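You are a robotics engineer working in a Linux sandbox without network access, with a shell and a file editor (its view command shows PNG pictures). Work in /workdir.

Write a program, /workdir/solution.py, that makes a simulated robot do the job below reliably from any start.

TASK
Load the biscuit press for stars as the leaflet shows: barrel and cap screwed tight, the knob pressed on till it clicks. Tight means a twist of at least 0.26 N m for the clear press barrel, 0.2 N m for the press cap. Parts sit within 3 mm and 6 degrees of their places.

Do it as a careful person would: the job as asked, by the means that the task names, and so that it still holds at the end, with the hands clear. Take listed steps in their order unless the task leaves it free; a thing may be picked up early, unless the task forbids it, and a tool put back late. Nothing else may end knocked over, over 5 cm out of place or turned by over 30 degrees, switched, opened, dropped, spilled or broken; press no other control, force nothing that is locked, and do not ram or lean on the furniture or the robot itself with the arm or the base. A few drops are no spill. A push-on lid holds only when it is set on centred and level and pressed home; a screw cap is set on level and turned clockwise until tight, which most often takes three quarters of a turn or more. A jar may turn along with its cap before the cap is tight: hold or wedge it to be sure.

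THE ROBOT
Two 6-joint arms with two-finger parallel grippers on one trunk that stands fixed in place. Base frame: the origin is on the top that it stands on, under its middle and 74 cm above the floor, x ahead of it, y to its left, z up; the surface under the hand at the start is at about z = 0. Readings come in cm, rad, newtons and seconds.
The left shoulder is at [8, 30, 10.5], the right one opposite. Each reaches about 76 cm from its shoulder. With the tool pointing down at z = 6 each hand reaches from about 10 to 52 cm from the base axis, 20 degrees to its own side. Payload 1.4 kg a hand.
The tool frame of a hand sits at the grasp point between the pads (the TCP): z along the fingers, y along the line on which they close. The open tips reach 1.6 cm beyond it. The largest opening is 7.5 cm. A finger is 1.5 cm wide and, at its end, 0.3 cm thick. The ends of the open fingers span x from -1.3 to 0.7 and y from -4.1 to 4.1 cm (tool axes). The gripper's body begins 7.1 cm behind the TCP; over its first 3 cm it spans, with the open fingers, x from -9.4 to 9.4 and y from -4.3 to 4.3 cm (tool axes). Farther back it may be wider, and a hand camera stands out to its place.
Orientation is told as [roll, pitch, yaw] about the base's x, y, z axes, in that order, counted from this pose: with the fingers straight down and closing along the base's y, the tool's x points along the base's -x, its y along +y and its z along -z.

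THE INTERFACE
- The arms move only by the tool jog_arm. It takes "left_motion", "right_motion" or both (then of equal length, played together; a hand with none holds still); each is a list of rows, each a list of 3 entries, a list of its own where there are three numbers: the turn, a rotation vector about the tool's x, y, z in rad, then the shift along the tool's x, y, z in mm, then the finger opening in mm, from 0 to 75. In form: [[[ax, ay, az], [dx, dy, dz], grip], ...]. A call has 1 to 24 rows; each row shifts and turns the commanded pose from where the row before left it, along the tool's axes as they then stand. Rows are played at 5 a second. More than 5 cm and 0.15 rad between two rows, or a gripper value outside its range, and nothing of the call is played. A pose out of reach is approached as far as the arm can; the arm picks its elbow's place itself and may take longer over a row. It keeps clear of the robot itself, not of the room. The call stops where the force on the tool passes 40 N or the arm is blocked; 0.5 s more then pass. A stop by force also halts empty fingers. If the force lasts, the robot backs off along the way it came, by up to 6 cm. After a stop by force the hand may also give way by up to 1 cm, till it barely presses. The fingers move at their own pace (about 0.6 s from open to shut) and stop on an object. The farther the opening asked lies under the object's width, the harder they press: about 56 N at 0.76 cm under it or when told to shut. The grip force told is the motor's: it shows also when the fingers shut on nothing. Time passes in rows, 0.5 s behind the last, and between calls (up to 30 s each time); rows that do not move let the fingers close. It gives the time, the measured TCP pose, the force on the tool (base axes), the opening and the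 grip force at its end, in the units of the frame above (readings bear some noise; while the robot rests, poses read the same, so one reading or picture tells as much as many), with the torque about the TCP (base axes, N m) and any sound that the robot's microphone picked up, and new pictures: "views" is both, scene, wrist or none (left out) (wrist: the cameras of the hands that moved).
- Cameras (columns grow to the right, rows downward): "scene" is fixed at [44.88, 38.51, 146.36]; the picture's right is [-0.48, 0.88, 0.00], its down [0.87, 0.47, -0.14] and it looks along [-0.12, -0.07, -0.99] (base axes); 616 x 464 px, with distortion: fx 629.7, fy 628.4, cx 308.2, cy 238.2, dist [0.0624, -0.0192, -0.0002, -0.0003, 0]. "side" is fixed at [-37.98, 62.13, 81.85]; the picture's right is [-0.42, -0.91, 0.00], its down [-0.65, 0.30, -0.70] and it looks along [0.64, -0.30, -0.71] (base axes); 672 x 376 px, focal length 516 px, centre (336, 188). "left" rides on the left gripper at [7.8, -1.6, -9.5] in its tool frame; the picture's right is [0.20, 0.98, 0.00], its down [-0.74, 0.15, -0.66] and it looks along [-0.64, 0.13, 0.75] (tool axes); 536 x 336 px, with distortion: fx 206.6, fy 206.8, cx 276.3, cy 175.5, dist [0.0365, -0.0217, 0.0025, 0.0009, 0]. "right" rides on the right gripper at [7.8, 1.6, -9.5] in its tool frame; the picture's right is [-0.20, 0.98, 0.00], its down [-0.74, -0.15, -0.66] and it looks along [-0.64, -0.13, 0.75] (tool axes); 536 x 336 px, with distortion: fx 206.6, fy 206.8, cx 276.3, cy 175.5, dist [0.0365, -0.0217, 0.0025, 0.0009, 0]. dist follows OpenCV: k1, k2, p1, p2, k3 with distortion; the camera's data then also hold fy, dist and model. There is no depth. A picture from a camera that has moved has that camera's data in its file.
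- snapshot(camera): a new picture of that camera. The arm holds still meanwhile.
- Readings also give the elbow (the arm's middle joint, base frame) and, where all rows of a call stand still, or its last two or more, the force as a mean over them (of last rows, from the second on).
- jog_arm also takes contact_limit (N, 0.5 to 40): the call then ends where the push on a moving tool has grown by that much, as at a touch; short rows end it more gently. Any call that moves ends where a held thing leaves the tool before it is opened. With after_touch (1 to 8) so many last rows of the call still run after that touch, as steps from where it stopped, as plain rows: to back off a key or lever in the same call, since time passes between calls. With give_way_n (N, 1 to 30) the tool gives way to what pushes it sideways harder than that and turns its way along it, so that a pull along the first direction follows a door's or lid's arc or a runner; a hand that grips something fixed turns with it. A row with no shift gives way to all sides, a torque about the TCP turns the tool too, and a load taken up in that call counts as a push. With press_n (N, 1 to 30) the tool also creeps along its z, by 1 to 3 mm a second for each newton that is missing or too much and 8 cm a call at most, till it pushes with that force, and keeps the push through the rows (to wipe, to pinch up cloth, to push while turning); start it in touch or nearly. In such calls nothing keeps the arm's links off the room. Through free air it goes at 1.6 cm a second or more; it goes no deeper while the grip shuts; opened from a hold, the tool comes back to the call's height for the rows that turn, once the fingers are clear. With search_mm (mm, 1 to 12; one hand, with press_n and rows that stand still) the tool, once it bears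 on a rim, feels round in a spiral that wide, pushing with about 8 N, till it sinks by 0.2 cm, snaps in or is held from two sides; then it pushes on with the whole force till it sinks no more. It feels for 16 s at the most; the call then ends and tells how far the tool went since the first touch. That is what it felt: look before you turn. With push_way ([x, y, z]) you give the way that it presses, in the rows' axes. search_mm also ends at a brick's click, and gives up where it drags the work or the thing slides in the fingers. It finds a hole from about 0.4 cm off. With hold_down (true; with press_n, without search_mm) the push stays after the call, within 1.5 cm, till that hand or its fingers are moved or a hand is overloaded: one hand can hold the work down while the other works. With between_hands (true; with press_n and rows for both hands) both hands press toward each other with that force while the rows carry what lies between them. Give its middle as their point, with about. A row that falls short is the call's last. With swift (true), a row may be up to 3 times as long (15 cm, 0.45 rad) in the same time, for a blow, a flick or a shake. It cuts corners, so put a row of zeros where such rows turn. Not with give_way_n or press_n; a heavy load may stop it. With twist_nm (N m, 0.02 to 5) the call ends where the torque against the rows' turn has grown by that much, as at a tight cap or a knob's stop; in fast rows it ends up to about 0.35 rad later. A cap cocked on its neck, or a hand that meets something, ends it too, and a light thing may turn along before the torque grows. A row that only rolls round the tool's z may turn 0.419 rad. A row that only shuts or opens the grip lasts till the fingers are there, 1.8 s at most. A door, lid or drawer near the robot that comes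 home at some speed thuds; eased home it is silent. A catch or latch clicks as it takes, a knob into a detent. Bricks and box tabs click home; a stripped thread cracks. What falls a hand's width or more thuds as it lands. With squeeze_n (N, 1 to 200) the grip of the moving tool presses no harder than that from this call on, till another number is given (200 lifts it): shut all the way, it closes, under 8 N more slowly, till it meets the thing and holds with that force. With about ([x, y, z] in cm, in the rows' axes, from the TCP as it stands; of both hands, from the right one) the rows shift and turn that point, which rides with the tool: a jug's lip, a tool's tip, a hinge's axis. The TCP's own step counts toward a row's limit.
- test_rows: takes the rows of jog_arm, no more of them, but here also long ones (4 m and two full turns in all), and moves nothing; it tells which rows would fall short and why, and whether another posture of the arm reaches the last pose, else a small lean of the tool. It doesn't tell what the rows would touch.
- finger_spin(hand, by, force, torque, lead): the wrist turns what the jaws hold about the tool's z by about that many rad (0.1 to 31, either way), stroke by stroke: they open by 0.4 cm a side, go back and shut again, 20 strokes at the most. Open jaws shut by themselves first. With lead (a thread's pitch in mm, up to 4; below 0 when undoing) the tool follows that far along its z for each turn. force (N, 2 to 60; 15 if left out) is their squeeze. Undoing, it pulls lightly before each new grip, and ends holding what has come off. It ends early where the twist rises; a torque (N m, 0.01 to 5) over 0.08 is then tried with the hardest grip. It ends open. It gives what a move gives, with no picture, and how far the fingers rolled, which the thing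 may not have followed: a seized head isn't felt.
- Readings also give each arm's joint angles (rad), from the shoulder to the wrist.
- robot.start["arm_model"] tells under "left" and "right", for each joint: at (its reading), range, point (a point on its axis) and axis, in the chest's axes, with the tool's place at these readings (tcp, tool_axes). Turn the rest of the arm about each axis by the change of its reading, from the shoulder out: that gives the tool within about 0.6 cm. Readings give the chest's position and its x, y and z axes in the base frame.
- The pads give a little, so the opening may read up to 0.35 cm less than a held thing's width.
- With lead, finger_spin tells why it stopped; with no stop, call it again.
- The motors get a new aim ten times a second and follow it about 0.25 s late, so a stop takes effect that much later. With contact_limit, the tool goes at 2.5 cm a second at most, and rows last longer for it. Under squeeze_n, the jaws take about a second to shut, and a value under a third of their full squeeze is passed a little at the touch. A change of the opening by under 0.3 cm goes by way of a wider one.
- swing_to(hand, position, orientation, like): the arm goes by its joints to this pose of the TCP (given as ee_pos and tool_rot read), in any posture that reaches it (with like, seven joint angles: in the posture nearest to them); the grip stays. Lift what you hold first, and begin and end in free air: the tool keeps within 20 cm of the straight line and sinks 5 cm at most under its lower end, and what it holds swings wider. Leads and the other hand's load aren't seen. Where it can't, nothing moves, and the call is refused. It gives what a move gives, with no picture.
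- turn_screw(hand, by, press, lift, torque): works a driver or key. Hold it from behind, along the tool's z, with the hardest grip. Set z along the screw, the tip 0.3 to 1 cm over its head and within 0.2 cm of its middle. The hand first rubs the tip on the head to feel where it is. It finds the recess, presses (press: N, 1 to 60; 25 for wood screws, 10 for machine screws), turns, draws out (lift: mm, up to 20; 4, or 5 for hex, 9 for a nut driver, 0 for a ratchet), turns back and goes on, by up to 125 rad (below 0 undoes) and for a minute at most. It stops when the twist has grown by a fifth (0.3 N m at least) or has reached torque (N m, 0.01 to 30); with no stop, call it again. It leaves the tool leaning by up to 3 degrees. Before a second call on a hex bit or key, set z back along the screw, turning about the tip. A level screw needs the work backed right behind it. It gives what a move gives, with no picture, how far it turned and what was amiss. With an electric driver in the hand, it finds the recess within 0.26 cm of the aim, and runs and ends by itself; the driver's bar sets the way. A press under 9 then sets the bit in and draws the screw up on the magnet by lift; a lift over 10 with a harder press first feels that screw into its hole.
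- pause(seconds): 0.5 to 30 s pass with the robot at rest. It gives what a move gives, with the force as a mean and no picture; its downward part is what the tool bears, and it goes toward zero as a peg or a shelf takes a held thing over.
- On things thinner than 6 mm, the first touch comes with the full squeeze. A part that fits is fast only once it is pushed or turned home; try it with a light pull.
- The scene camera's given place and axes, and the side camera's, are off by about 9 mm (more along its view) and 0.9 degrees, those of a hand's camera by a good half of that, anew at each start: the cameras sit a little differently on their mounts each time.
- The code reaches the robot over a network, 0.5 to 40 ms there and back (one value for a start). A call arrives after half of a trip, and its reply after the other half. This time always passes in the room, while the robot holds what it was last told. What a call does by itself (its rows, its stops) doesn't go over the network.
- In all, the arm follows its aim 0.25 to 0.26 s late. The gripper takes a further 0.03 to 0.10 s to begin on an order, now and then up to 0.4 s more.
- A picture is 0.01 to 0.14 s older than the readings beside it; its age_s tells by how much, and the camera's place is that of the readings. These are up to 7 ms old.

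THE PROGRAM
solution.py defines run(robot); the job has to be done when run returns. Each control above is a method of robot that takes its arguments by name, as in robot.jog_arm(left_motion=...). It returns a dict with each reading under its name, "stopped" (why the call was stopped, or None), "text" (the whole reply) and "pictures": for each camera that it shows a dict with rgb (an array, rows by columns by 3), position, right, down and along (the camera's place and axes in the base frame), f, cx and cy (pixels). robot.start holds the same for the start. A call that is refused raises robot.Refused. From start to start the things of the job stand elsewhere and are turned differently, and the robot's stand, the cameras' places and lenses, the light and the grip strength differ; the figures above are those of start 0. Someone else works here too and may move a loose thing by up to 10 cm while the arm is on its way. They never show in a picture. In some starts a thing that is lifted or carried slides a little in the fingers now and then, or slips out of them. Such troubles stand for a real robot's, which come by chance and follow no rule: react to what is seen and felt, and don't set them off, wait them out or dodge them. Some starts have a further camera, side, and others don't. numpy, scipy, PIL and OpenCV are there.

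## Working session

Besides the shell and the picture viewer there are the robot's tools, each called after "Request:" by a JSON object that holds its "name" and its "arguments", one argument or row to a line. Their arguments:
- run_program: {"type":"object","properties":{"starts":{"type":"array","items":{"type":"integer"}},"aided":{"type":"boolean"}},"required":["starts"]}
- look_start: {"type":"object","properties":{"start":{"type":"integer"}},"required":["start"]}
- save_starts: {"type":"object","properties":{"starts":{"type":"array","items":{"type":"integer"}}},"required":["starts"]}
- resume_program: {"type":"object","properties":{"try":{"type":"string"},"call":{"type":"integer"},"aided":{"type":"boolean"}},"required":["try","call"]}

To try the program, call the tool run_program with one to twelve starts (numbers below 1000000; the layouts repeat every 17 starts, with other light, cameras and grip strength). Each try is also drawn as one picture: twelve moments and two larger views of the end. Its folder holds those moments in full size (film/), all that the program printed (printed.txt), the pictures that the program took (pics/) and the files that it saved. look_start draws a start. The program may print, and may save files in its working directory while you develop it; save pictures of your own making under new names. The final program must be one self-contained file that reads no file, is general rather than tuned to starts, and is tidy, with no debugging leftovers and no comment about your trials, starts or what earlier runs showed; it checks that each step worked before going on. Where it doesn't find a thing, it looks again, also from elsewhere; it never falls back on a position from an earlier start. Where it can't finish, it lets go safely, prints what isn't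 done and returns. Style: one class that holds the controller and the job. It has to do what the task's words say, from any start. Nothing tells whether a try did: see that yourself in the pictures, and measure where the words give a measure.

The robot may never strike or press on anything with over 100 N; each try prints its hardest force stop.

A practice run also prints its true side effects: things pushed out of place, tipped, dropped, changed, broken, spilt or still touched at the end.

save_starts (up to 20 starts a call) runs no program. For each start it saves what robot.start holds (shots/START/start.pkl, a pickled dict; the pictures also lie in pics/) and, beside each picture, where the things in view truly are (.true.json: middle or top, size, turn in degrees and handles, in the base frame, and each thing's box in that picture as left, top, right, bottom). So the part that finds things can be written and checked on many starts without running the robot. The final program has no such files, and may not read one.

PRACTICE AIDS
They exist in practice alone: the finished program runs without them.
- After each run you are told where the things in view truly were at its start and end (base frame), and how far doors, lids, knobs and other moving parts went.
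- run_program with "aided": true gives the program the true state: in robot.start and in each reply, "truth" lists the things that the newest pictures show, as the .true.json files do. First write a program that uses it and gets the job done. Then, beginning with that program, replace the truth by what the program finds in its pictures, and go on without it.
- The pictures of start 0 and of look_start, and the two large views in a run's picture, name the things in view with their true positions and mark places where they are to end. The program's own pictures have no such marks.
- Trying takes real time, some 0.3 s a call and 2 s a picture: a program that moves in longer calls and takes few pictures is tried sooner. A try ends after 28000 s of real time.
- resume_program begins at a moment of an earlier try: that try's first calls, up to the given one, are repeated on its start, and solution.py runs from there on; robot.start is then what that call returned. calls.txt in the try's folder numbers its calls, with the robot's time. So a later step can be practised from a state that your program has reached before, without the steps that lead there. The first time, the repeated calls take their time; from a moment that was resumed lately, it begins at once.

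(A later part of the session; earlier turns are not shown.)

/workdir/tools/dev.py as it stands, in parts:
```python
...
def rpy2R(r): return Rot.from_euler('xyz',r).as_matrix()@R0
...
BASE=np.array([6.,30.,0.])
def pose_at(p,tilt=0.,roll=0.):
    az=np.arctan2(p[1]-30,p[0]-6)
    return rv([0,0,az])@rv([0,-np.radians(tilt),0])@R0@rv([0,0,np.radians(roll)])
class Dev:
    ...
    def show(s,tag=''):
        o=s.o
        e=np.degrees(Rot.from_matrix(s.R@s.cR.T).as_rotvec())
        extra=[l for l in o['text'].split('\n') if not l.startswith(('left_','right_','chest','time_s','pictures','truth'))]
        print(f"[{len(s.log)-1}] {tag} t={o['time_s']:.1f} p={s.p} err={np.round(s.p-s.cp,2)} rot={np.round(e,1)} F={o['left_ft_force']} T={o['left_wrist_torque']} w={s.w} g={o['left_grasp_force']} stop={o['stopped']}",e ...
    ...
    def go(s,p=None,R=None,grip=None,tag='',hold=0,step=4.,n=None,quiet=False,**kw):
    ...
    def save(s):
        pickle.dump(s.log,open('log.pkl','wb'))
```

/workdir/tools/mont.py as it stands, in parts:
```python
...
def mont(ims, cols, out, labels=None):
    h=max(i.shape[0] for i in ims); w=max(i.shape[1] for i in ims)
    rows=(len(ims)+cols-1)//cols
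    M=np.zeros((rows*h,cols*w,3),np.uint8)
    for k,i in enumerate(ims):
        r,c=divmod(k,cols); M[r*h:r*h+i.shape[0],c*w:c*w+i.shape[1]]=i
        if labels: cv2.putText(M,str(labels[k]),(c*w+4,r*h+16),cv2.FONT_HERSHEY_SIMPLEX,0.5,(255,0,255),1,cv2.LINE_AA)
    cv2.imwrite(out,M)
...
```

View /workdir/out/m2.png

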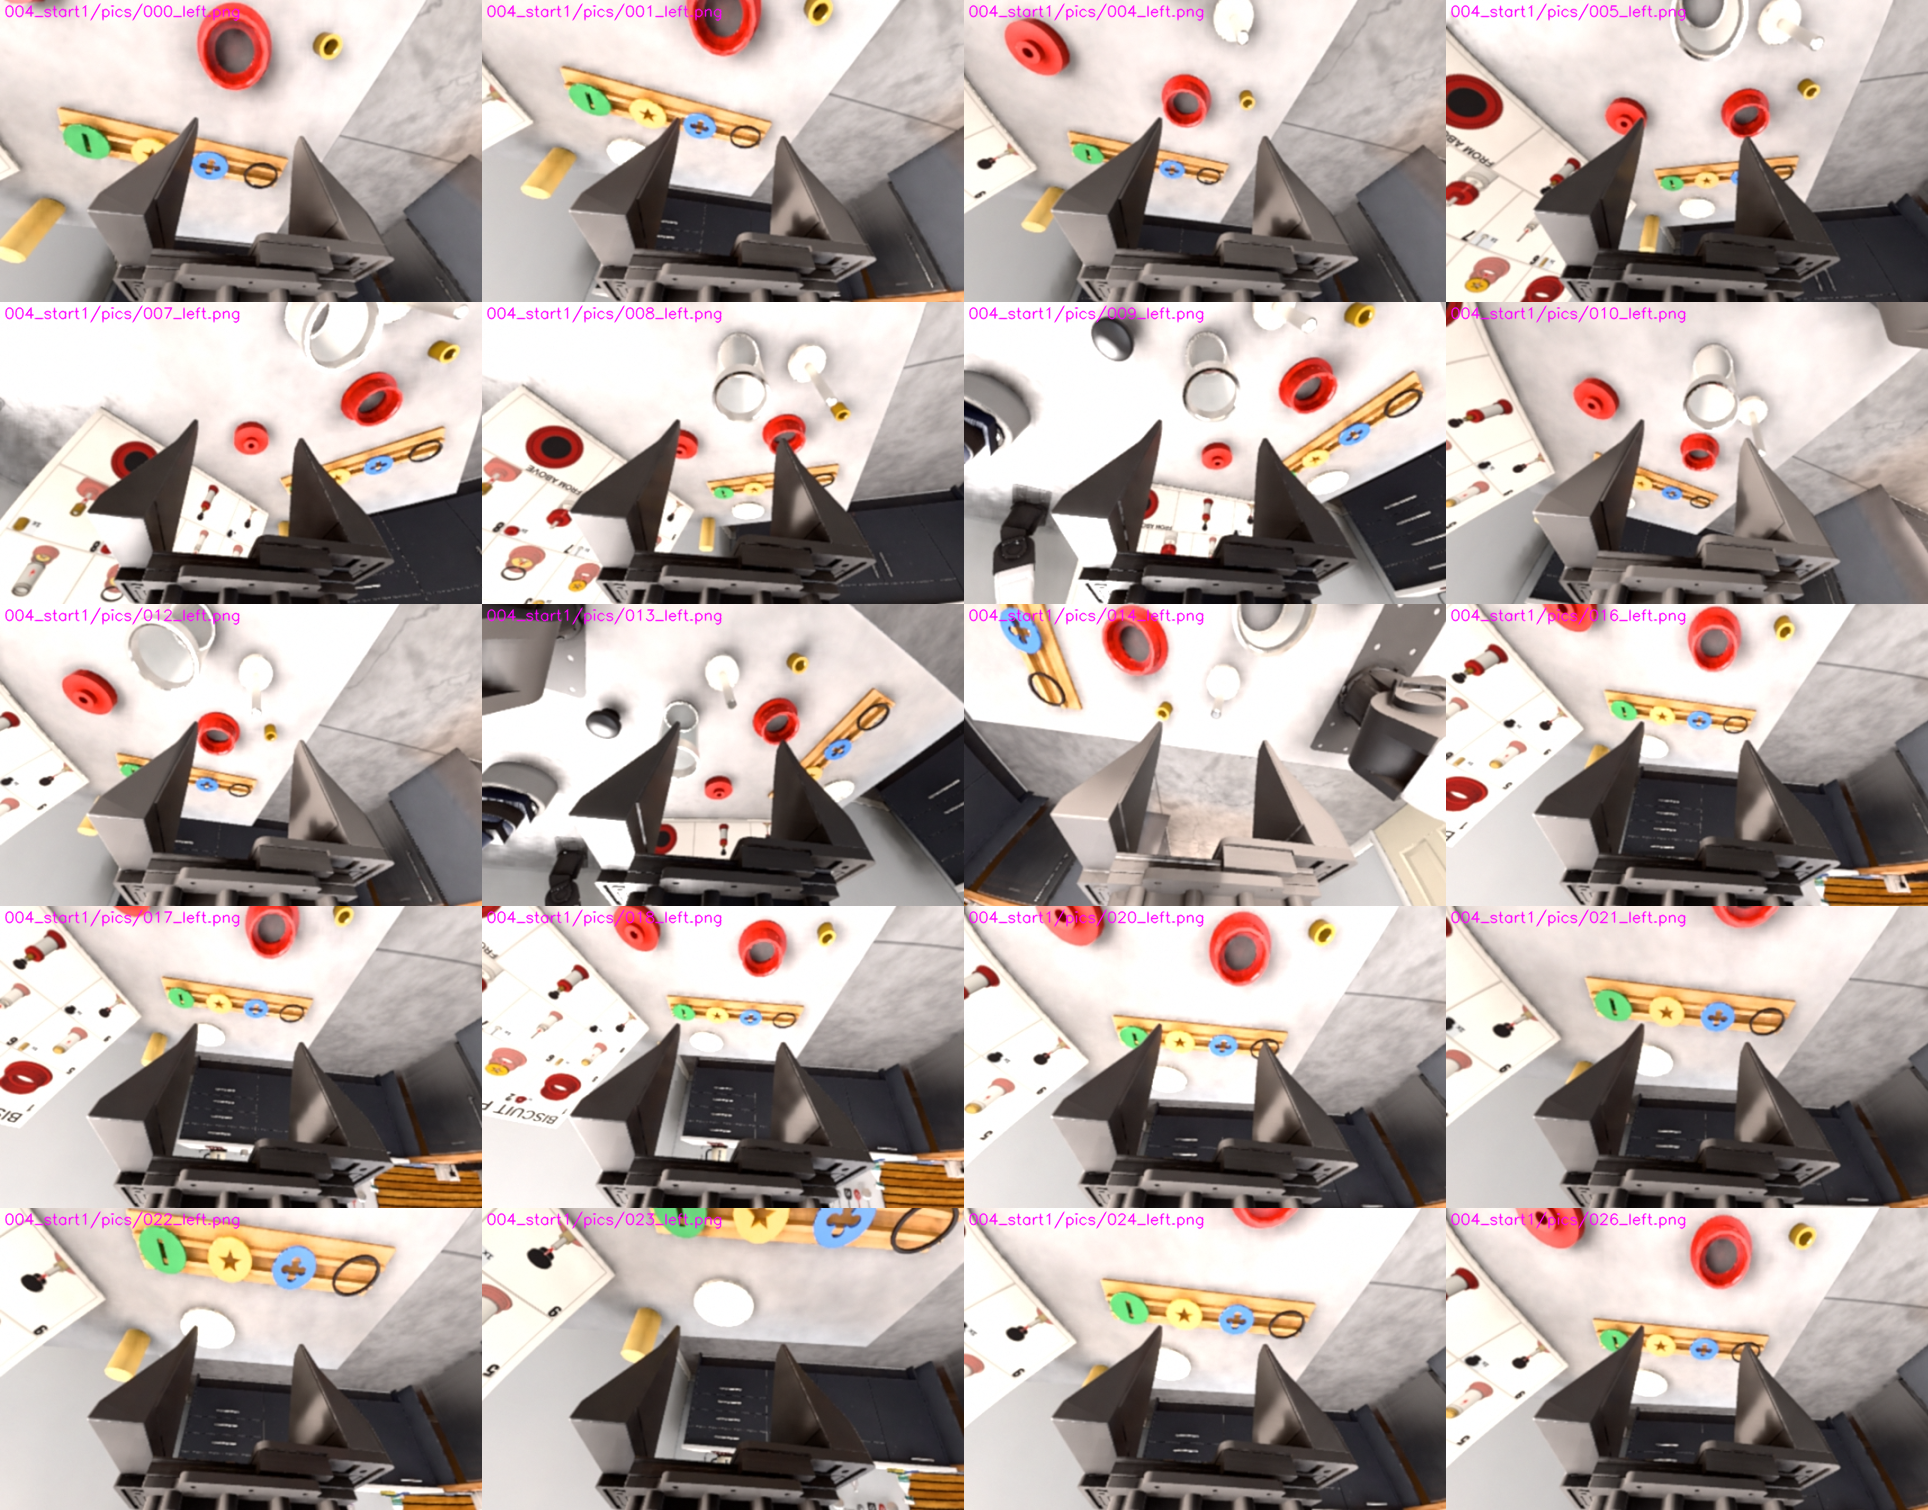

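```bash
cd /workdir; cat > tools/cam.py <<'E'
import numpy as np, cv2, pickle
from scipy.spatial.transform import Rotation as Rot
def rv(v): return Rot.from_rotvec(v).as_matrix()
class Cam:
    def __init__(s,p):
        s.rgb=p['rgb']; s.t=np.array(p['position'],float)
        u,_,v=np.linalg.svd(np.array([p['right'],p['down'],p['along']],float).T); s.R=u@v
        s.fx=p['f']; s.fy=p.get('fy',p['f']); s.cx=p['cx']; s.cy=p['cy']; s.d=np.array(p.get('dist',[0]*5),float)
    def projc(s,X):
        x=X[...,0]/X[...,2]; y=X[...,1]/X[...,2]; r2=x*x+y*y; k1,k2,p1,p2,k3=s.d
        k=1+r2*(k1+r2*(k2+r2*k3))
        return np.stack([s.fx*(x*k+2*p1*x*y+p2*(r2+2*x*x))+s.cx,s.fy*(y*k+p1*(r2+2*y*y)+2*p2*x*y)+s.cy],-1)
    def proj(s,X,R=None,t=None):
        R=s.R if R is None else R; t=s.t if t is None else t
        return s.projc((np.asarray(X,float)-t)@R)
    def ray(s,uv):
        K=np.array([[s.fx,0,s.cx],[0,s.fy,s.cy],[0,0,1]])
        n=cv2.undistortPointsIter(np.asarray(uv,float).reshape(-1,1,2),K,s.d,None,None,(3,30,1e-9)).reshape(-1,2)
        return np.c_[n,np.ones(len(n))]
def circ(c,r,n=48,ax=(0,0,1)):
    ax=np.array(ax,float); u=np.cross(ax,[0,1,0.01]); u/=np.linalg.norm(u); v=np.cross(ax,u)
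    a=np.linspace(0,2*np.pi,n,endpoint=False)
    return np.array(c)+r*(np.cos(a)[:,None]*u+np.sin(a)[:,None]*v)
def up(rgb,k): return cv2.resize(rgb[...,::-1],None,fx=k,fy=k,interpolation=cv2.INTER_CUBIC)
def draw(im,uv,k,col=(0,255,0),closed=True):
    if np.abs(uv).max()>3000: return
    cv2.polylines(im,[np.round(((uv+0.5)*k-0.5)*16).astype(np.int32)],closed,col,1,cv2.LINE_AA,4)
E
cat > /tmp/a.py <<'E'
import sys; sys.path.insert(0,'tools')
from cam import *; from mont import mont
L=pickle.load(open('runs/004_start1/log.pkl','rb'))
T={t['name']:t for t in L[0]['truth']}
print(L[4]['truth'][0]); print(L[4]['text'][-900:])
ims=[]
for i in (0,4,9,12,18,27):
    c=Cam(L[i]['pictures']['left']); im=up(c.rgb,1.8)
    for n,t in T.items():
        if n in('leaflet','disc rest'): continue
        for z in t['foot_top_z']:
            X=circ([*t['centre'][:2],z],t['size'][0]/2)
            if ((X-c.t)@c.R)[:,2].min()>3 and np.abs(((X-c.t)@c.R)[:,:2]/((X-c.t)@c.R)[:,2:]).max()<1.6: draw(im,c.proj(X),1.8)
    ims.append(im)
mont(ims,2,'out/m.png')
E
python3 /tmp/a.py
```

```text
{'name': 'press foot', 'centre': [36.0, 27.3, 1.6], 'size': [7.4, 7.4, 3.2], 'yaw': -130.0, 'tilt': 0, 'foot_top_z': [0.0, 3.2]}
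time_s: 4.6
left_ee_pos: [30.23, 29.92, 16.88]
left_tool_rot: [-0.005, -0.103, 0.0]
left_ft_force: [0.9, -0.3, 0.4]
left_wrist_torque: [0.0, -0.02, -0.01]
left_grip_width: 7.52
left_grasp_force: 0.1
left_joint angles: [0.0, -0.026, 0.0, 1.663, 1.401, 1.566, 0.0]
left_elbow: [7.32, 30.14, 36.77]
right_ee_pos: [39.69, -29.62, 12.14]
right_tool_rot: [0.005, 0.03, -0.001]
right_ft_force: [0.1, 0.2, -0.3]
right_wrist_torque: [-0.02, 0.0, -0.03]
right_grip_width: 7.52
right_grasp_force: 0.1
right_joint angles: [0.007, 0.457, 0.0, 1.281, 1.433, 1.566, 0.009]
right_elbow: [19.5, -29.95, 34.05]
left joints allow a turn about the tool's z of: [2.094, -2.094]
chest position: [0.0, 0.01, 10.51]
chest axes: [[1.0, 0.0, 0.0], [0.0, 1.0, 0.0], [0.0, 0.0, 1.0]]
```

View /workdir/out/m.png

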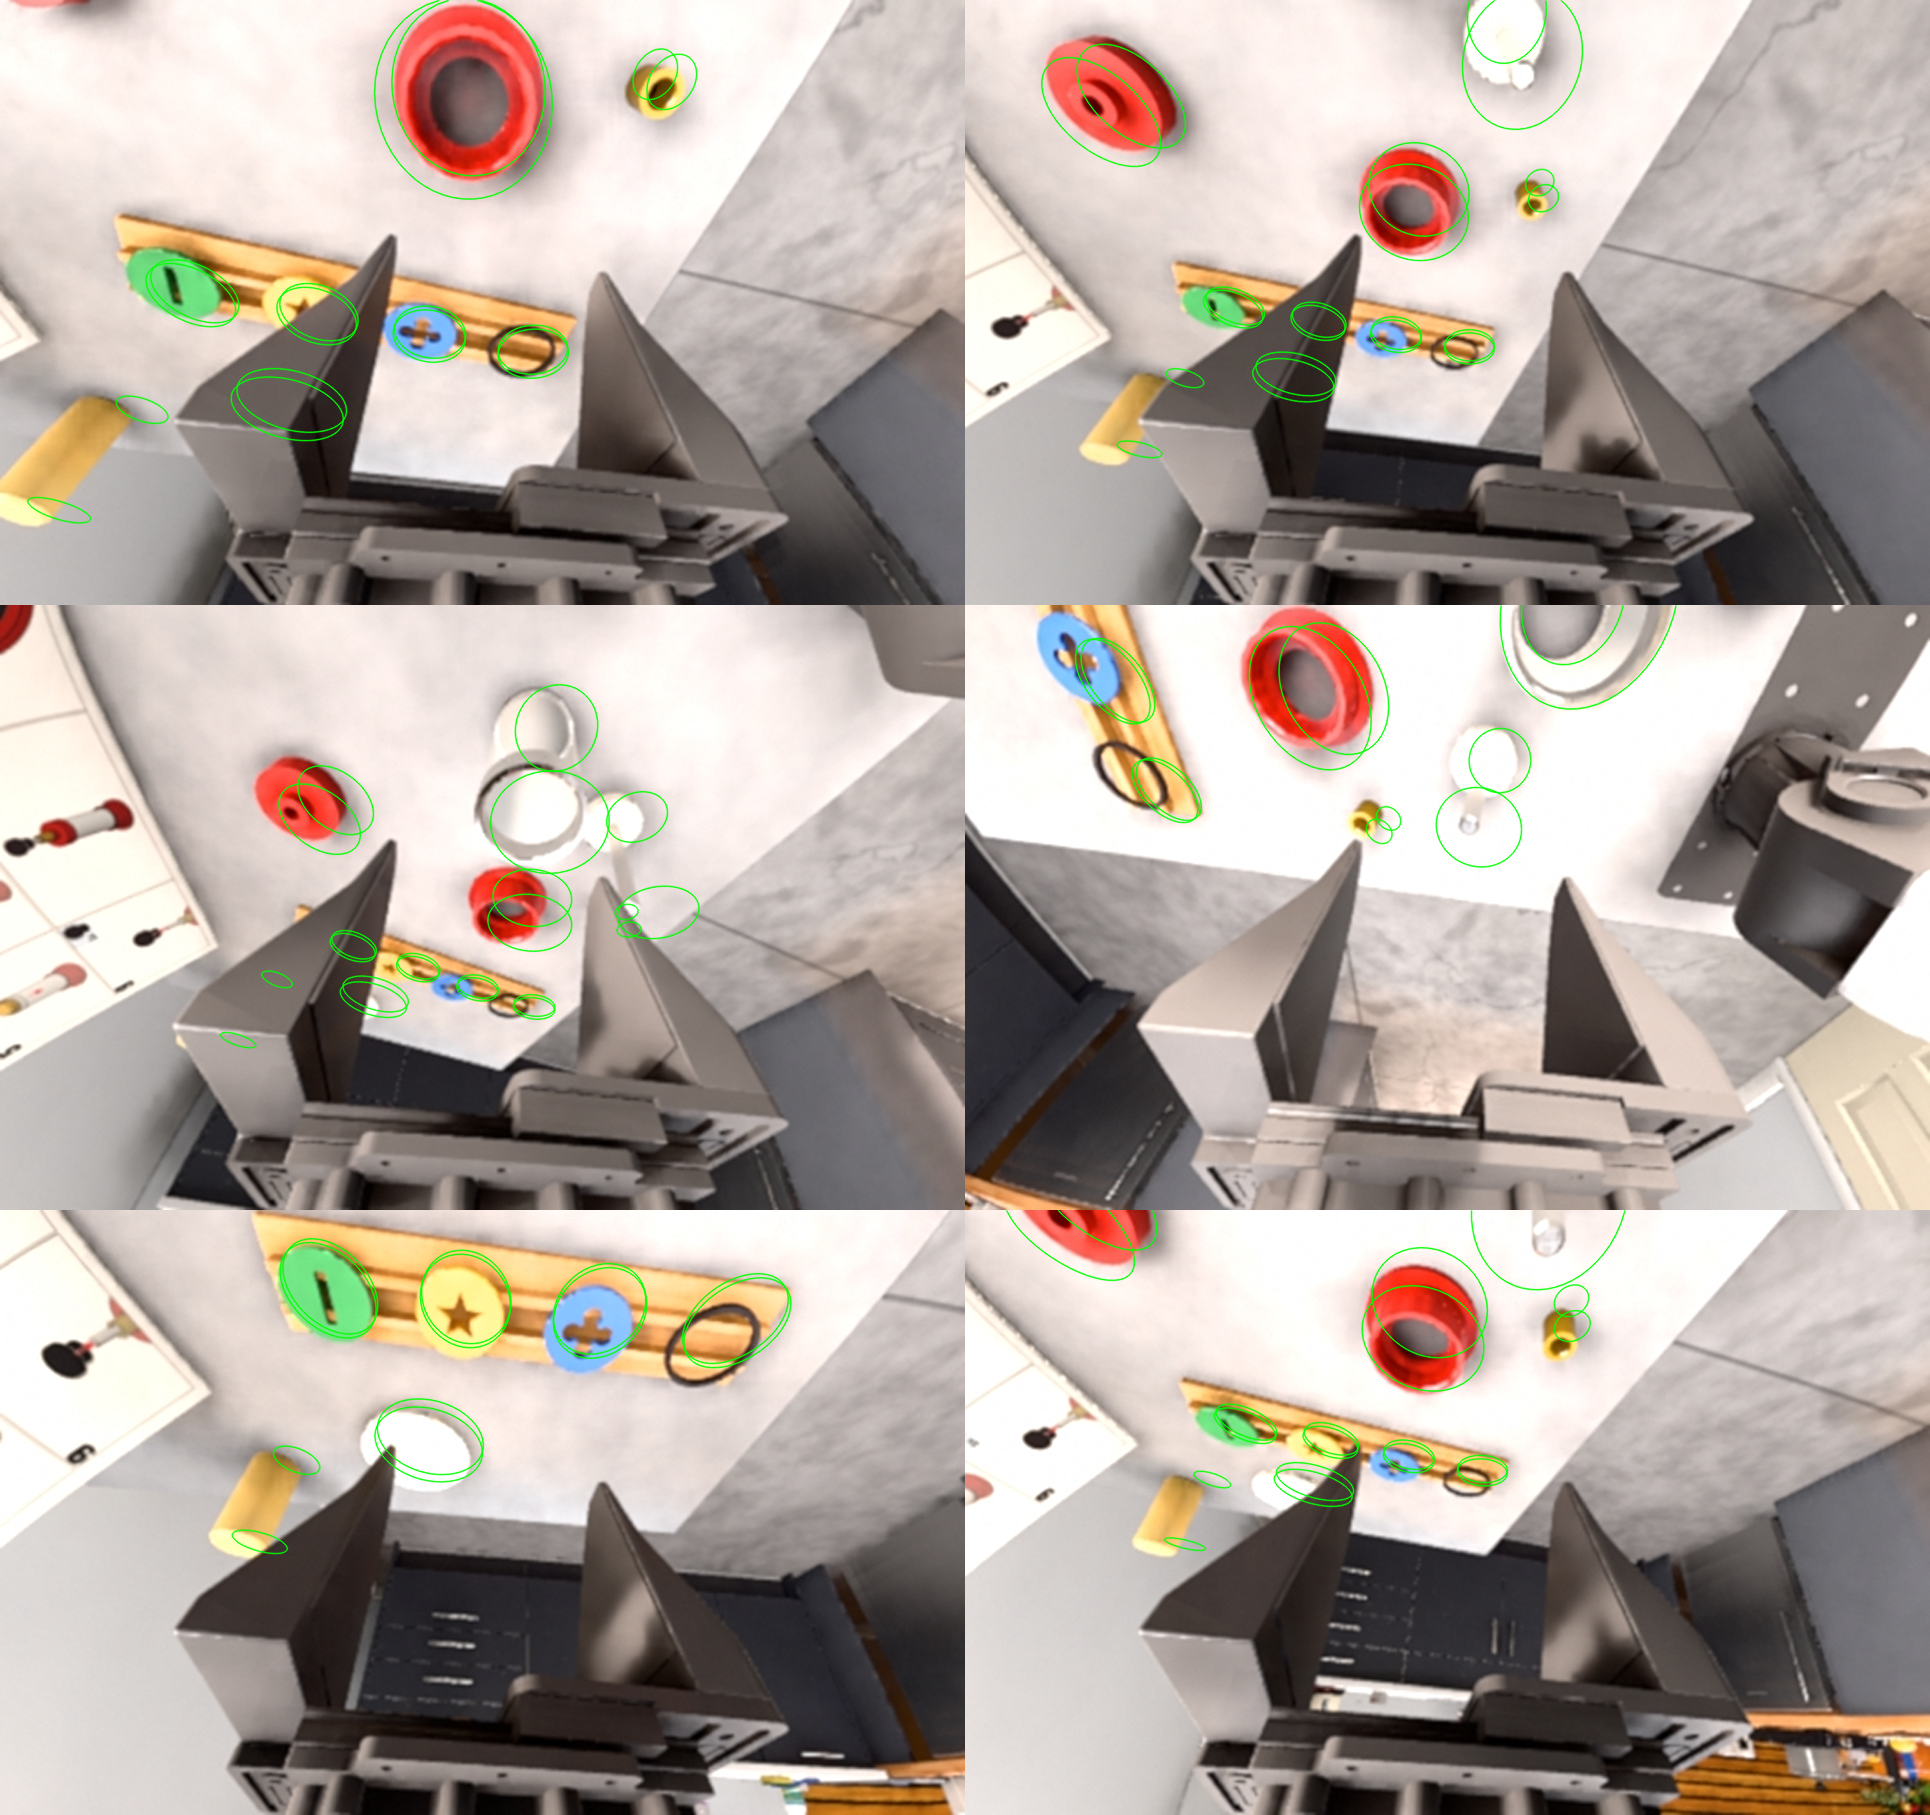

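```bash
cd /workdir; cat > /tmp/a.py <<'E'
import sys,glob; sys.path.insert(0,'tools')
from cam import *; from kin import *
np.set_printoptions(precision=3,suppress=True,linewidth=200)
for s in (0,1,2,3,7,11,17,1000):
    st=pickle.load(open(f'shots/{s}/start.pkl','rb')); c=Cam(st['pictures']['left'])
    R=rpy2R(st['left_tool_rot']); p=np.array(st['left_ee_pos'])
    print(s,R.T@(c.t-p),(R.T@c.R).T.ravel(),c.d, st['pictures']['scene']['rgb'].shape, st['pictures']['side']['f'])
L=pickle.load(open('runs/004_start1/log.pkl','rb')); a=Arm(L[0])
for o in L[4::3]:
    c=Cam(o['pictures']['left']); R=rpy2R(o['left_tool_rot']); p=np.array(o['left_ee_pos'])
    pf,Rf=a.fk(np.array(o['left_joint angles'])[J])
    print(R.T@(c.t-p),(R.T@c.R).T.ravel(),pf-p,np.degrees(Rot.from_matrix(Rf@R.T).as_rotvec()))
E
python3 /tmp/a.py
cat > exp2.py <<'E'
def run(robot):
    d=Dev(robot)
    try:
        d.go(d.cp+[0,0,4],rv([0,-0.1,0])@d.cR,tag='up')
        p=np.array([30,28,17.]); d.go(p,pose_at(p,8),tag='g75',hold=1,views='wrist')
        for g in (55,35,15,0): d.go(grip=g,hold=4,tag=f'g{g}',views='wrist')
        d.go(grip=75,hold=4)
        for name,z,views in [('press foot',3.,[(0,0,0,0),(0,0,5,1),(25,0,0,0)]),('press cap',2.5,[(0,0,0,0),(0,0,5.5,0)]),('brass stop sleeve',2.5,[(0,0,0,0),(0,0,5,0),(30,0,0,0)]),
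                             ('plunger',7,[(0,0,0,0),(15,0,0,0)]),('palm knob',3,[(0,0,0,0),(25,0,0,0)]),('clear press barrel',11,[(0,0,0,0),(0,0,5,2.5),(25,0,0,-1),(0,0,-3.5,3)]),('star disc',3.8,[(20,0,0,0)]),('sealing ring',3.8,[(20,0,0,0)])]:
            c=d.T(name); u=(c-BASE)*[1,1,0]; r=np.linalg.norm(u); u/=r
            t0=max(views[0][0],8,(r-30)*1.2)
            top=np.r_[c[:2],16]; d.go(top,pose_at(top,t0),tag=name+' top',hold=1,views='wrist')
            for t,ro,fw,dz in views:
                p=np.r_[c[:2],z+dz]+u*fw
                if name=='clear press barrel' and fw: d.go(d.cp+[0,0,3]); d.go(np.r_[p[:2],d.cp[2]])
                d.go(p,pose_at(p,t,ro),tag=f'{name} {t,ro,fw,dz}',hold=1,views='wrist',step=2)
            top=np.r_[d.cp[:2],16]; d.go(top,pose_at(top,t0))
    finally: d.save()
E
cat tools/dev.py exp2.py > solution.py; sed -i "s/'chest','time_s'/'chest','left joints','time_s'/" tools/dev.py solution.py
```

```text
0 [ 7.674 -1.577 -9.575] [ 0.205  0.979 -0.001 -0.738  0.154 -0.657 -0.643  0.135  0.754] [ 0.036 -0.022  0.003  0.001  0.   ] (464, 616, 3) 516.5
1 [ 7.724 -1.587 -9.532] [ 0.202  0.979 -0.001 -0.74   0.152 -0.655 -0.642  0.133  0.755] [ 0.036 -0.022  0.003  0.001  0.   ] (464, 616, 3) 516.5
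2 [ 7.882 -1.617 -9.516] [ 0.204  0.979  0.002 -0.738  0.155 -0.657 -0.644  0.133  0.754] [ 0.036 -0.022  0.003  0.001  0.   ] (464, 616, 3) 516.5
3 [ 7.888 -1.672 -9.532] [ 0.201  0.98  -0.    -0.737  0.151 -0.658 -0.645  0.133  0.753] [ 0.036 -0.022  0.003  0.001  0.   ] (464, 616, 3) 514.8
7 [ 7.645 -1.643 -9.569] [ 0.202  0.979  0.001 -0.739  0.153 -0.656 -0.643  0.132  0.755] [ 0.036 -0.022  0.003  0.001  0.   ] (464, 616, 3) 516.5
11 [ 7.769 -1.681 -9.519] [ 0.203  0.979  0.001 -0.739  0.154 -0.656 -0.642  0.133  0.755] [ 0.036 -0.022  0.003  0.001  0.   ] (464, 616, 3) 417.3
17 [ 7.743 -1.517 -9.554] [ 0.202  0.979  0.001 -0.738  0.153 -0.657 -0.644  0.132  0.754] [ 0.036 -0.022  0.003  0.001  0.   ] (464, 616, 3) 516.5
1000 [ 7.876 -1.572 -9.487] [ 0.203  0.979  0.001 -0.738  0.154 -0.658 -0.644  0.133  0.753] [ 0.036 -0.022  0.003  0.001  0.   ] (464, 616, 3) 487.0
[ 7.679 -1.638 -9.542] [ 0.202  0.979 -0.001 -0.74   0.152 -0.655 -0.641  0.133  0.756] [0.031 0.015 0.038] [ 0.01  -0.029  0.011]
[ 7.716 -1.568 -9.506] [ 0.202  0.979  0.001 -0.739  0.153 -0.656 -0.643  0.132  0.755] [0.024 0.015 0.022] [-0.064 -0.128  0.012]
[ 7.702 -1.596 -9.524] [ 0.202  0.979  0.    -0.74   0.153 -0.655 -0.641  0.132  0.756] [-0.01   0.063  0.011] [-0.01   0.029  0.068]
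[ 7.71  -1.622 -9.525] [ 0.203  0.979  0.    -0.74   0.153 -0.655 -0.641  0.133  0.756] [-0.021 -0.041  0.026] [-0.071  0.04   0.009]
[ 7.683 -1.594 -9.515] [ 0.203  0.979 -0.001 -0.74   0.153 -0.655 -0.642  0.133  0.755] [-0.026 -0.004  0.043] [0.044 0.021 0.015]
[ 7.693 -1.605 -9.486] [ 0.203  0.979  0.    -0.74   0.153 -0.655 -0.642  0.133  0.755] [-0.052 -0.031 -0.057] [ 0.107  0.179 -0.075]
[ 7.703 -1.592 -9.533] [ 0.203  0.979  0.001 -0.739  0.154 -0.655 -0.642  0.132  0.755] [-0.019  0.032  0.005] [0.01  0.029 0.011]
[ 7.734 -1.687 -9.531] [ 0.202  0.979 -0.001 -0.739  0.152 -0.656 -0.642  0.133  0.755] [-0.011 -0.016 -0.031] [-0.053  0.052 -0.012]
[ 7.707 -1.578 -9.541] [ 0.202  0.979 -0.    -0.739  0.152 -0.656 -0.643  0.132  0.755] [-0.011  0.035  0.057] [ 0.01  -0.086  0.069]
```

Request:
{"name": "run_program", "arguments": {
  "starts": [6],
  "aided": true
}}

```text
start 6: the program ran to its end; ended at 68 s after 45 calls; force stops 0; side effects: none; picture: runs/005_start6/film.png
truly, at the start (base frame, cm): press foot middle [38.4, 34.1, 1.6], turned 83.0 degrees; star disc middle [50.9, 20.1, 2.0], turned -180.0 degrees; sealing ring middle [50.9, 34.9, 2.0], turned -180.0 degrees; roll of chilled dough middle [61.4, 25.9, 4.5], turned 16.0 degrees; plunger middle [13.6, 8.2, 5.0], turned 148.0 degrees; brass stop sleeve middle [11.7, 17.6, 1.1], turned 157.0 degrees; clear press barrel middle [28.7, 28.1, 5.5], turned 31.0 degrees; press cap middle [26.7, 14.3, 1.4], turned 159.0 degrees; palm knob middle [42.4, 17.7, 1.7], turned 78.0 degrees; clover disc middle [50.9, 27.5, 2.0], turned -180.0 degrees; disc rest middle [50.9, 23.8, 0.9], turned 90.0 degrees; leaflet middle [45.6, -11.4, 13.3], turned -170.0 degrees; ribbon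 disc middle [50.9, 12.7, 2.0], turned -180.0 degrees; dough dish middle [63.0, 15.5, 0.5], turned -180.0 degrees
truly, at the end (base frame, cm): press foot middle [42.0, 29.3, 1.6], turned 35.0 degrees; star disc middle [50.9, 20.1, 2.0], turned -180.0 degrees; sealing ring middle [50.9, 34.9, 2.0], turned -180.0 degrees; roll of chilled dough middle [61.4, 25.9, 4.5], turned 16.0 degrees; plunger middle [13.6, 8.2, 5.0], turned 148.0 degrees; brass stop sleeve middle [11.7, 17.6, 1.1], turned 157.0 degrees; clear press barrel middle [28.7, 28.1, 5.5], turned 32.0 degrees; press cap middle [26.7, 14.3, 1.4], turned 159.0 degrees; palm knob middle [42.4, 17.7, 1.7], turned 78.0 degrees; clover disc middle [50.9, 27.5, 2.0], turned -180.0 degrees; disc rest middle [50.9, 23.8, 0.9], turned 90.0 degrees; ribbon disc middle [50.9, 12.7, 2.0], turned -180.0 degrees; leaflet middle [45.6, -11.4, 13.3], turned -170.0 degrees; dough dish middle [63.0, 15.5, 0.5], turned -180.0 degrees
   4.9 -17.8] F=[0.1, -1.2, -0.1] T=[0.02, 0.03, 0.04] w=7.48 g=0.1 stop=None 
[32]  t=49.4 p=[24.67 23.78 15.6 ] err=[-4.03 -4.32  1.6 ] rot=[  7.7   5.  -18.1] F=[-1.0, 0.3, -0.3] T=[0.0, 0.0, -0.02] w=7.48 g=0.0 stop=None ['left hand out of reach, approached as far as the arm can: row 1 (row 1: joint 4 at its end (1 is at the shoulder); short by 0.5 cm and 0.0 rad)']
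[33]  t=50.3 p=[29.37 21.87 15.1 ] err=[-4.31 -5.81  1.1 ] rot=[  7.7   4.9 -17.9] F=[-1.7, 0.6, -2.1] T=[-0.02, 0.01, 0.0] w=7.48 g=0.0 stop=None 
[34] clear press barrel (0, 0, 5, 2.5) t=51.3 p=[29.35 21.88 14.78] err=[-4.33 -5.8   1.28] rot=[  7.7   4.9 -17.9] F=[0.1, -0.1, -0.2] T=[0.0, 0.04, -0.05] w=7.48 g=0.1 stop=None 
[35] clear press barrel (25, 0, 0, -1) t=52.8 p=[24.76 24.17 11.92] err=[-3.94 -3.93  1.92] rot=[  8.    4.9 -17.6] F=[0.6, 0.0, 0.6] T=[0.04, -0.04, 0.0] w=7.48 g=0.0 stop=None 
[36]  t=53.6 p=[24.84 23.99 14.52] err=[-3.86 -4.11  1.52] rot=[  8.    5.1 -17.8] F=[-0.3, 0.9, -0.6] T=[0.0, -0.04, -0.01] w=7.48 g=0.0 stop=None 
[37]  t=54.3 p=[21.88 25.03 15.27] err=[-3.33 -3.36  2.27] rot=[  7.7   4.7 -17.8] F=[0.2, 0.3, 0.9] T=[0.01, -0.02, -0.01] w=7.48 g=0.1 stop=None 
[38] clear press barrel (0, 0, -3.5, 3) t=55.9 p=[21.55 25.05 15.84] err=[-3.66 -3.34  1.84] rot=[  7.3   3.1 -18.2] F=[-0.4, 0.6, -1.2] T=[-0.03, 0.04, -0.02] w=7.48 g=0.1 stop=None 
[39]  t=56.8 p=[21.72 24.82 17.76] err=[-3.49 -3.57  1.76] rot=[  7.4   3.9 -17.8] F=[0.3, -0.2, -0.4] T=[0.01, 0.0, 0.04] w=7.48 g=0.2 stop=None 
[40] star disc top t=59.0 p=[43.72  9.36 15.21] err=[ -7.18 -10.74  -0.79] rot=[  7.2   2.7 -17.2] F=[-2.1, 1.1, -0.3] T=[0.01, -0.02, 0.04] w=7.48 g=0.1 stop=None 
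[41] star disc (20, 0, 0, 0) t=61.1 p=[43.08 10.65  2.78] err=[-7.82 -9.45 -1.02] rot=[  7.7   3.4 -17.8] F=[1.3, -0.4, -0.9] T=[-0.01, -0.01, -0.02] w=7.48 g=0.0 stop=None 
[42]  t=62.5 p=[43.57  9.41 15.3 ] err=[ -7.33 -10.69  -0.7 ] rot=[  7.3   2.8 -18.1] F=[-1.2, 1.4, -0.7] T=[-0.06, -0.04, -0.02] w=7.48 g=0.1 stop=None 
[43] sealing ring top t=64.1 p=[48.1  23.07 16.57] err=[ -2.8  -11.83   0.57] rot=[  7.3   3.3 -18. ] F=[-0.4, -0.3, -1.4] T=[-0.01, -0.01, 0.0] w=7.48 g=0.1 stop=None 
[44] sealing ring (20, 0, 0, 0) t=66.3 p=[47.6  24.7   4.55] err=[ -3.3  -10.2    0.75] rot=[  7.7   3.6 -17.9] F=[0.7, 0.1, -0.2] T=[0.03, 0.02, 0.03] w=7.48 g=0.1 stop=None 
[45]  t=67.7 p=[47.95 23.26 16.86] err=[ -2.95 -11.64   0.86] rot=[  7.3   2.9 -18.1] F=[-2.8, 0.9, -1.7] T=[0.04, -0.03, -0.03] w=7.48 g=0.1 stop=None
```

```bash
cd /workdir; cut -c1-330 runs/005_start6/printed.txt | head -32 | sed 's/F=.*w=/w=/' ; cat > tools/sheet.py <<'E'
import sys; sys.path.insert(0,'/workdir/tools')
from cam import *; from mont import mont
run=sys.argv[1]; k=float(sys.argv[2]); cols=int(sys.argv[3])
L=pickle.load(open(f'{run}/log.pkl','rb'))
idx=[int(x) for x in sys.argv[4].split(',')] if len(sys.argv)>4 and sys.argv[4]!='all' else [i for i,o in enumerate(L) if 'left' in (o.get('pictures') or {})]
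x0,y0,x1,y1=map(int,sys.argv[5].split(',')) if len(sys.argv)>5 else (0,0,536,336)
mont([up(L[i]['pictures']['left']['rgb'][y0:y1,x0:x1],k) for i in idx],cols,'/workdir/out/m.png',[f"{i} {L[i]['tag']}" for i in idx])
E
python3 tools/sheet.py runs/005_start6 1 5 all 80,0,480,260
```

```text
[1] up t=0.8 p=[39.92 29.5  15.59] err=[ 0.07 -0.05 -0.48] rot=[-0.1  0.7 -0. ] w=7.49 g=0.0 stop=None 
[2] g75 t=2.1 p=[30.12 27.98 16.86] err=[ 0.12 -0.02 -0.14] rot=[-0.3  0.6  0.4] w=7.49 g=0.1 stop=None 
[3] g55 t=3.9 p=[30.12 27.99 16.86] err=[ 0.12 -0.01 -0.14] rot=[-0.3  0.6  0.3] w=5.5 g=0.1 stop=None 
[4] g35 t=5.6 p=[30.12 27.99 16.86] err=[ 0.12 -0.01 -0.14] rot=[-0.1  0.6  0.3] w=3.52 g=0.1 stop=None 
[5] g15 t=7.4 p=[30.11 28.   16.86] err=[ 0.11  0.   -0.14] rot=[-0.1  0.6  0.3] w=1.48 g=0.2 stop=None 
[6] g0 t=9.1 p=[30.11 28.   16.86] err=[ 0.11  0.   -0.14] rot=[-0.1  0.6  0.3] w=0.0 g=39.5 stop=None 
[7]  t=11.1 p=[30.11 28.   16.86] err=[ 0.11  0.   -0.14] rot=[-0.1  0.6  0.3] w=7.48 g=0.0 stop=None 
[8] press foot top t=12.4 p=[38.37 33.97 15.97] err=[-0.03 -0.13 -0.03] rot=[ 0.2 -0.5 -0.5] w=7.48 g=0.2 stop=None 
[9] press foot (0, 0, 0, 0) t=14.6 p=[38.52 34.01  3.28] err=[ 0.12 -0.09  0.28] rot=[-0.2 -0.7  0. ] w=7.49 g=0.3 stop=None 
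[10] press foot (0, 0, 5, 1) t=15.9 p=[43.31 34.52  4.22] err=[-0.05 -0.21  0.22] rot=[-0.2 -0.3  0. ] w=7.48 g=0.0 stop=None 
[11] press foot (25, 0, 0, 0) t=17.5 p=[39.64 34.14  6.52] err=[1.24 0.04 3.52] rot=[-0.3 -4.2 -0.1] w=7.48 g=0.0 stop=None 
[12]  t=19.1 p=[38.31 34.14 16.07] err=[-0.09  0.04  0.07] rot=[-0.2 -0.1  0.2] w=7.48 g=0.0 stop=None 
[13] press cap top t=21.0 p=[26.7  14.22 15.84] err=[ 0.   -0.08 -0.16] rot=[-0.1  0.5 -0.2] w=7.48 g=0.0 stop=None 
[14] press cap (0, 0, 0, 0) t=23.1 p=[26.68 14.17  2.79] err=[-0.02 -0.13  0.29] rot=[-0.4 -0.2 -0. ] w=7.48 g=0.1 stop=None 
[15] press cap (0, 0, 5.5, 0) t=24.5 p=[30.92 11.03  2.54] err=[-0.16  0.05  0.04] rot=[-0.5 -0.3 -0.1] w=7.48 g=0.0 stop=None 
[16]  t=25.9 p=[31.04 11.1  15.54] err=[-0.04  0.12 -0.46] rot=[0.4 0.7 0. ] w=7.48 g=0.0 stop=None 
[17] brass stop sleeve top t=27.8 p=[11.78 17.4  16.12] err=[ 0.08 -0.2   0.12] rot=[-0.5  0.1 -0.1] w=7.48 g=0.1 stop=None 
[18] brass stop sleeve (0, 0, 0, 0) t=29.4 p=[11.76 17.49  8.09] err=[ 0.06 -0.11  5.59] rot=[-3.3 -1.4 -0. ] w=7.48 g=0.0 stop=None ["left hand out of reach, approached as far as the arm can: row 5 (row 5: the arm would meet the robot's body; short by 1.4 cm and 0.017 rad)"]
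[19] brass stop sleeve (0, 0, 5, 0) t=30.7 p=[13.81 13.3   8.02] err=[0.02 0.24 5.52] rot=[-2.8 -1.2 -0.1] w=7.48 g=0.0 stop=None 
[20] brass stop sleeve (30, 0, 0, 0) t=31.9 p=[13.09 14.75  8.08] err=[ 1.39 -2.85  5.58] rot=[14.4  6.4  0.2] w=7.48 g=0.0 stop=None ["left hand out of reach, approached as far as the arm can: row 3 (row 3: the arm would meet the robot's body; short by 1.0 cm and 0.105 rad)"]
[21]  t=33.1 p=[14.16 12.51 17.29] err=[ 2.46 -5.09  1.29] rot=[ 7.9  3.9 -0. ] w=7.48 g=0.1 stop=None ['left hand out of reach, approached as far as the arm can: row 3 (row 3: joint 4 at its end (1 is at the shoulder); short by 0.4 cm and 0.017 rad)']
[22] plunger top t=34.5 p=[16.11  3.33 15.93] err=[ 2.51 -4.87 -0.07] rot=[8.3 3.5 0.4] w=7.48 g=0.1 stop=None 
[23] plunger (0, 0, 0, 0) t=36.2 p=[15.46  4.38  7.37] err=[ 1.86 -3.82  0.37] rot=[7.5 3.7 0. ] w=7.48 g=0.1 stop=None 
[24] plunger (15, 0, 0, 0) t=37.6 p=[15.48  4.38  6.94] err=[ 1.88 -3.82 -0.06] rot=[9.  3.8 0.4] w=7.48 g=0.1 stop=None 
[25]  t=38.7 p=[16.    3.27 15.85] err=[ 2.4  -4.93 -0.15] rot=[8.  3.8 0. ] w=7.48 g=0.1 stop=None 
[26] palm knob top t=40.5 p=[35.02  9.23 15.5 ] err=[-7.38 -8.47 -0.5 ] rot=[  7.    4.5 -18.4] w=7.48 g=0.1 stop=None ['left hand out of reach, approached as far as the arm can: row 6 (row 6: joint 4 at its end (1 is at the shoulder); short by 3.0 cm and 0.087 rad)']
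[27] palm knob (0, 0, 0, 0) t=42.6 p=[33.86 11.24  3.  ] err=[-8.54 -6.46  0.  ] rot=[  7.4   4.5 -18.1] w=7.48 g=0.1 stop=None 
[28] palm knob (25, 0, 0, 0) t=44.2 p=[33.82 11.44  2.4 ] err=[-8.58 -6.26 -0.6 ] rot=[  8.3   5.8 -17.9] w=7.48 g=0.1 stop=None 
[29]  t=45.5 p=[34.67  9.61 15.45] err=[-7.73 -8.09 -0.55] rot=[  7.6   4.9 -17.8] w=7.48 g=0.1 stop=None 
[30] clear press barrel top t=47.3 p=[25.09 23.01 18.16] err=[-3.61 -5.09  2.16] rot=[  7.6   5.  -18.1] w=7.48 g=0.1 stop=None 
[31] clear press barrel (0, 0, 0, 0) t=48.6 p=[24.54 23.96 13.38] err=[-4.16 -4.14  2.38] rot=[  7.7   4.9 -17.8] w=7.48 g=0.1 stop=None 
[32]  t=49.4 p=[24.67 23.78 15.6 ] err=[-4.03 -4.32  1.6 ] rot=[  7.7   5.  -18.1] w=7.48 g=0.0 stop=None ['left hand out of reach, approached as far as the arm can: row 1 (row 1: joint 4 at its end (1 is at the shoulder); short by 0.5 cm and 0.0 rad)']
```

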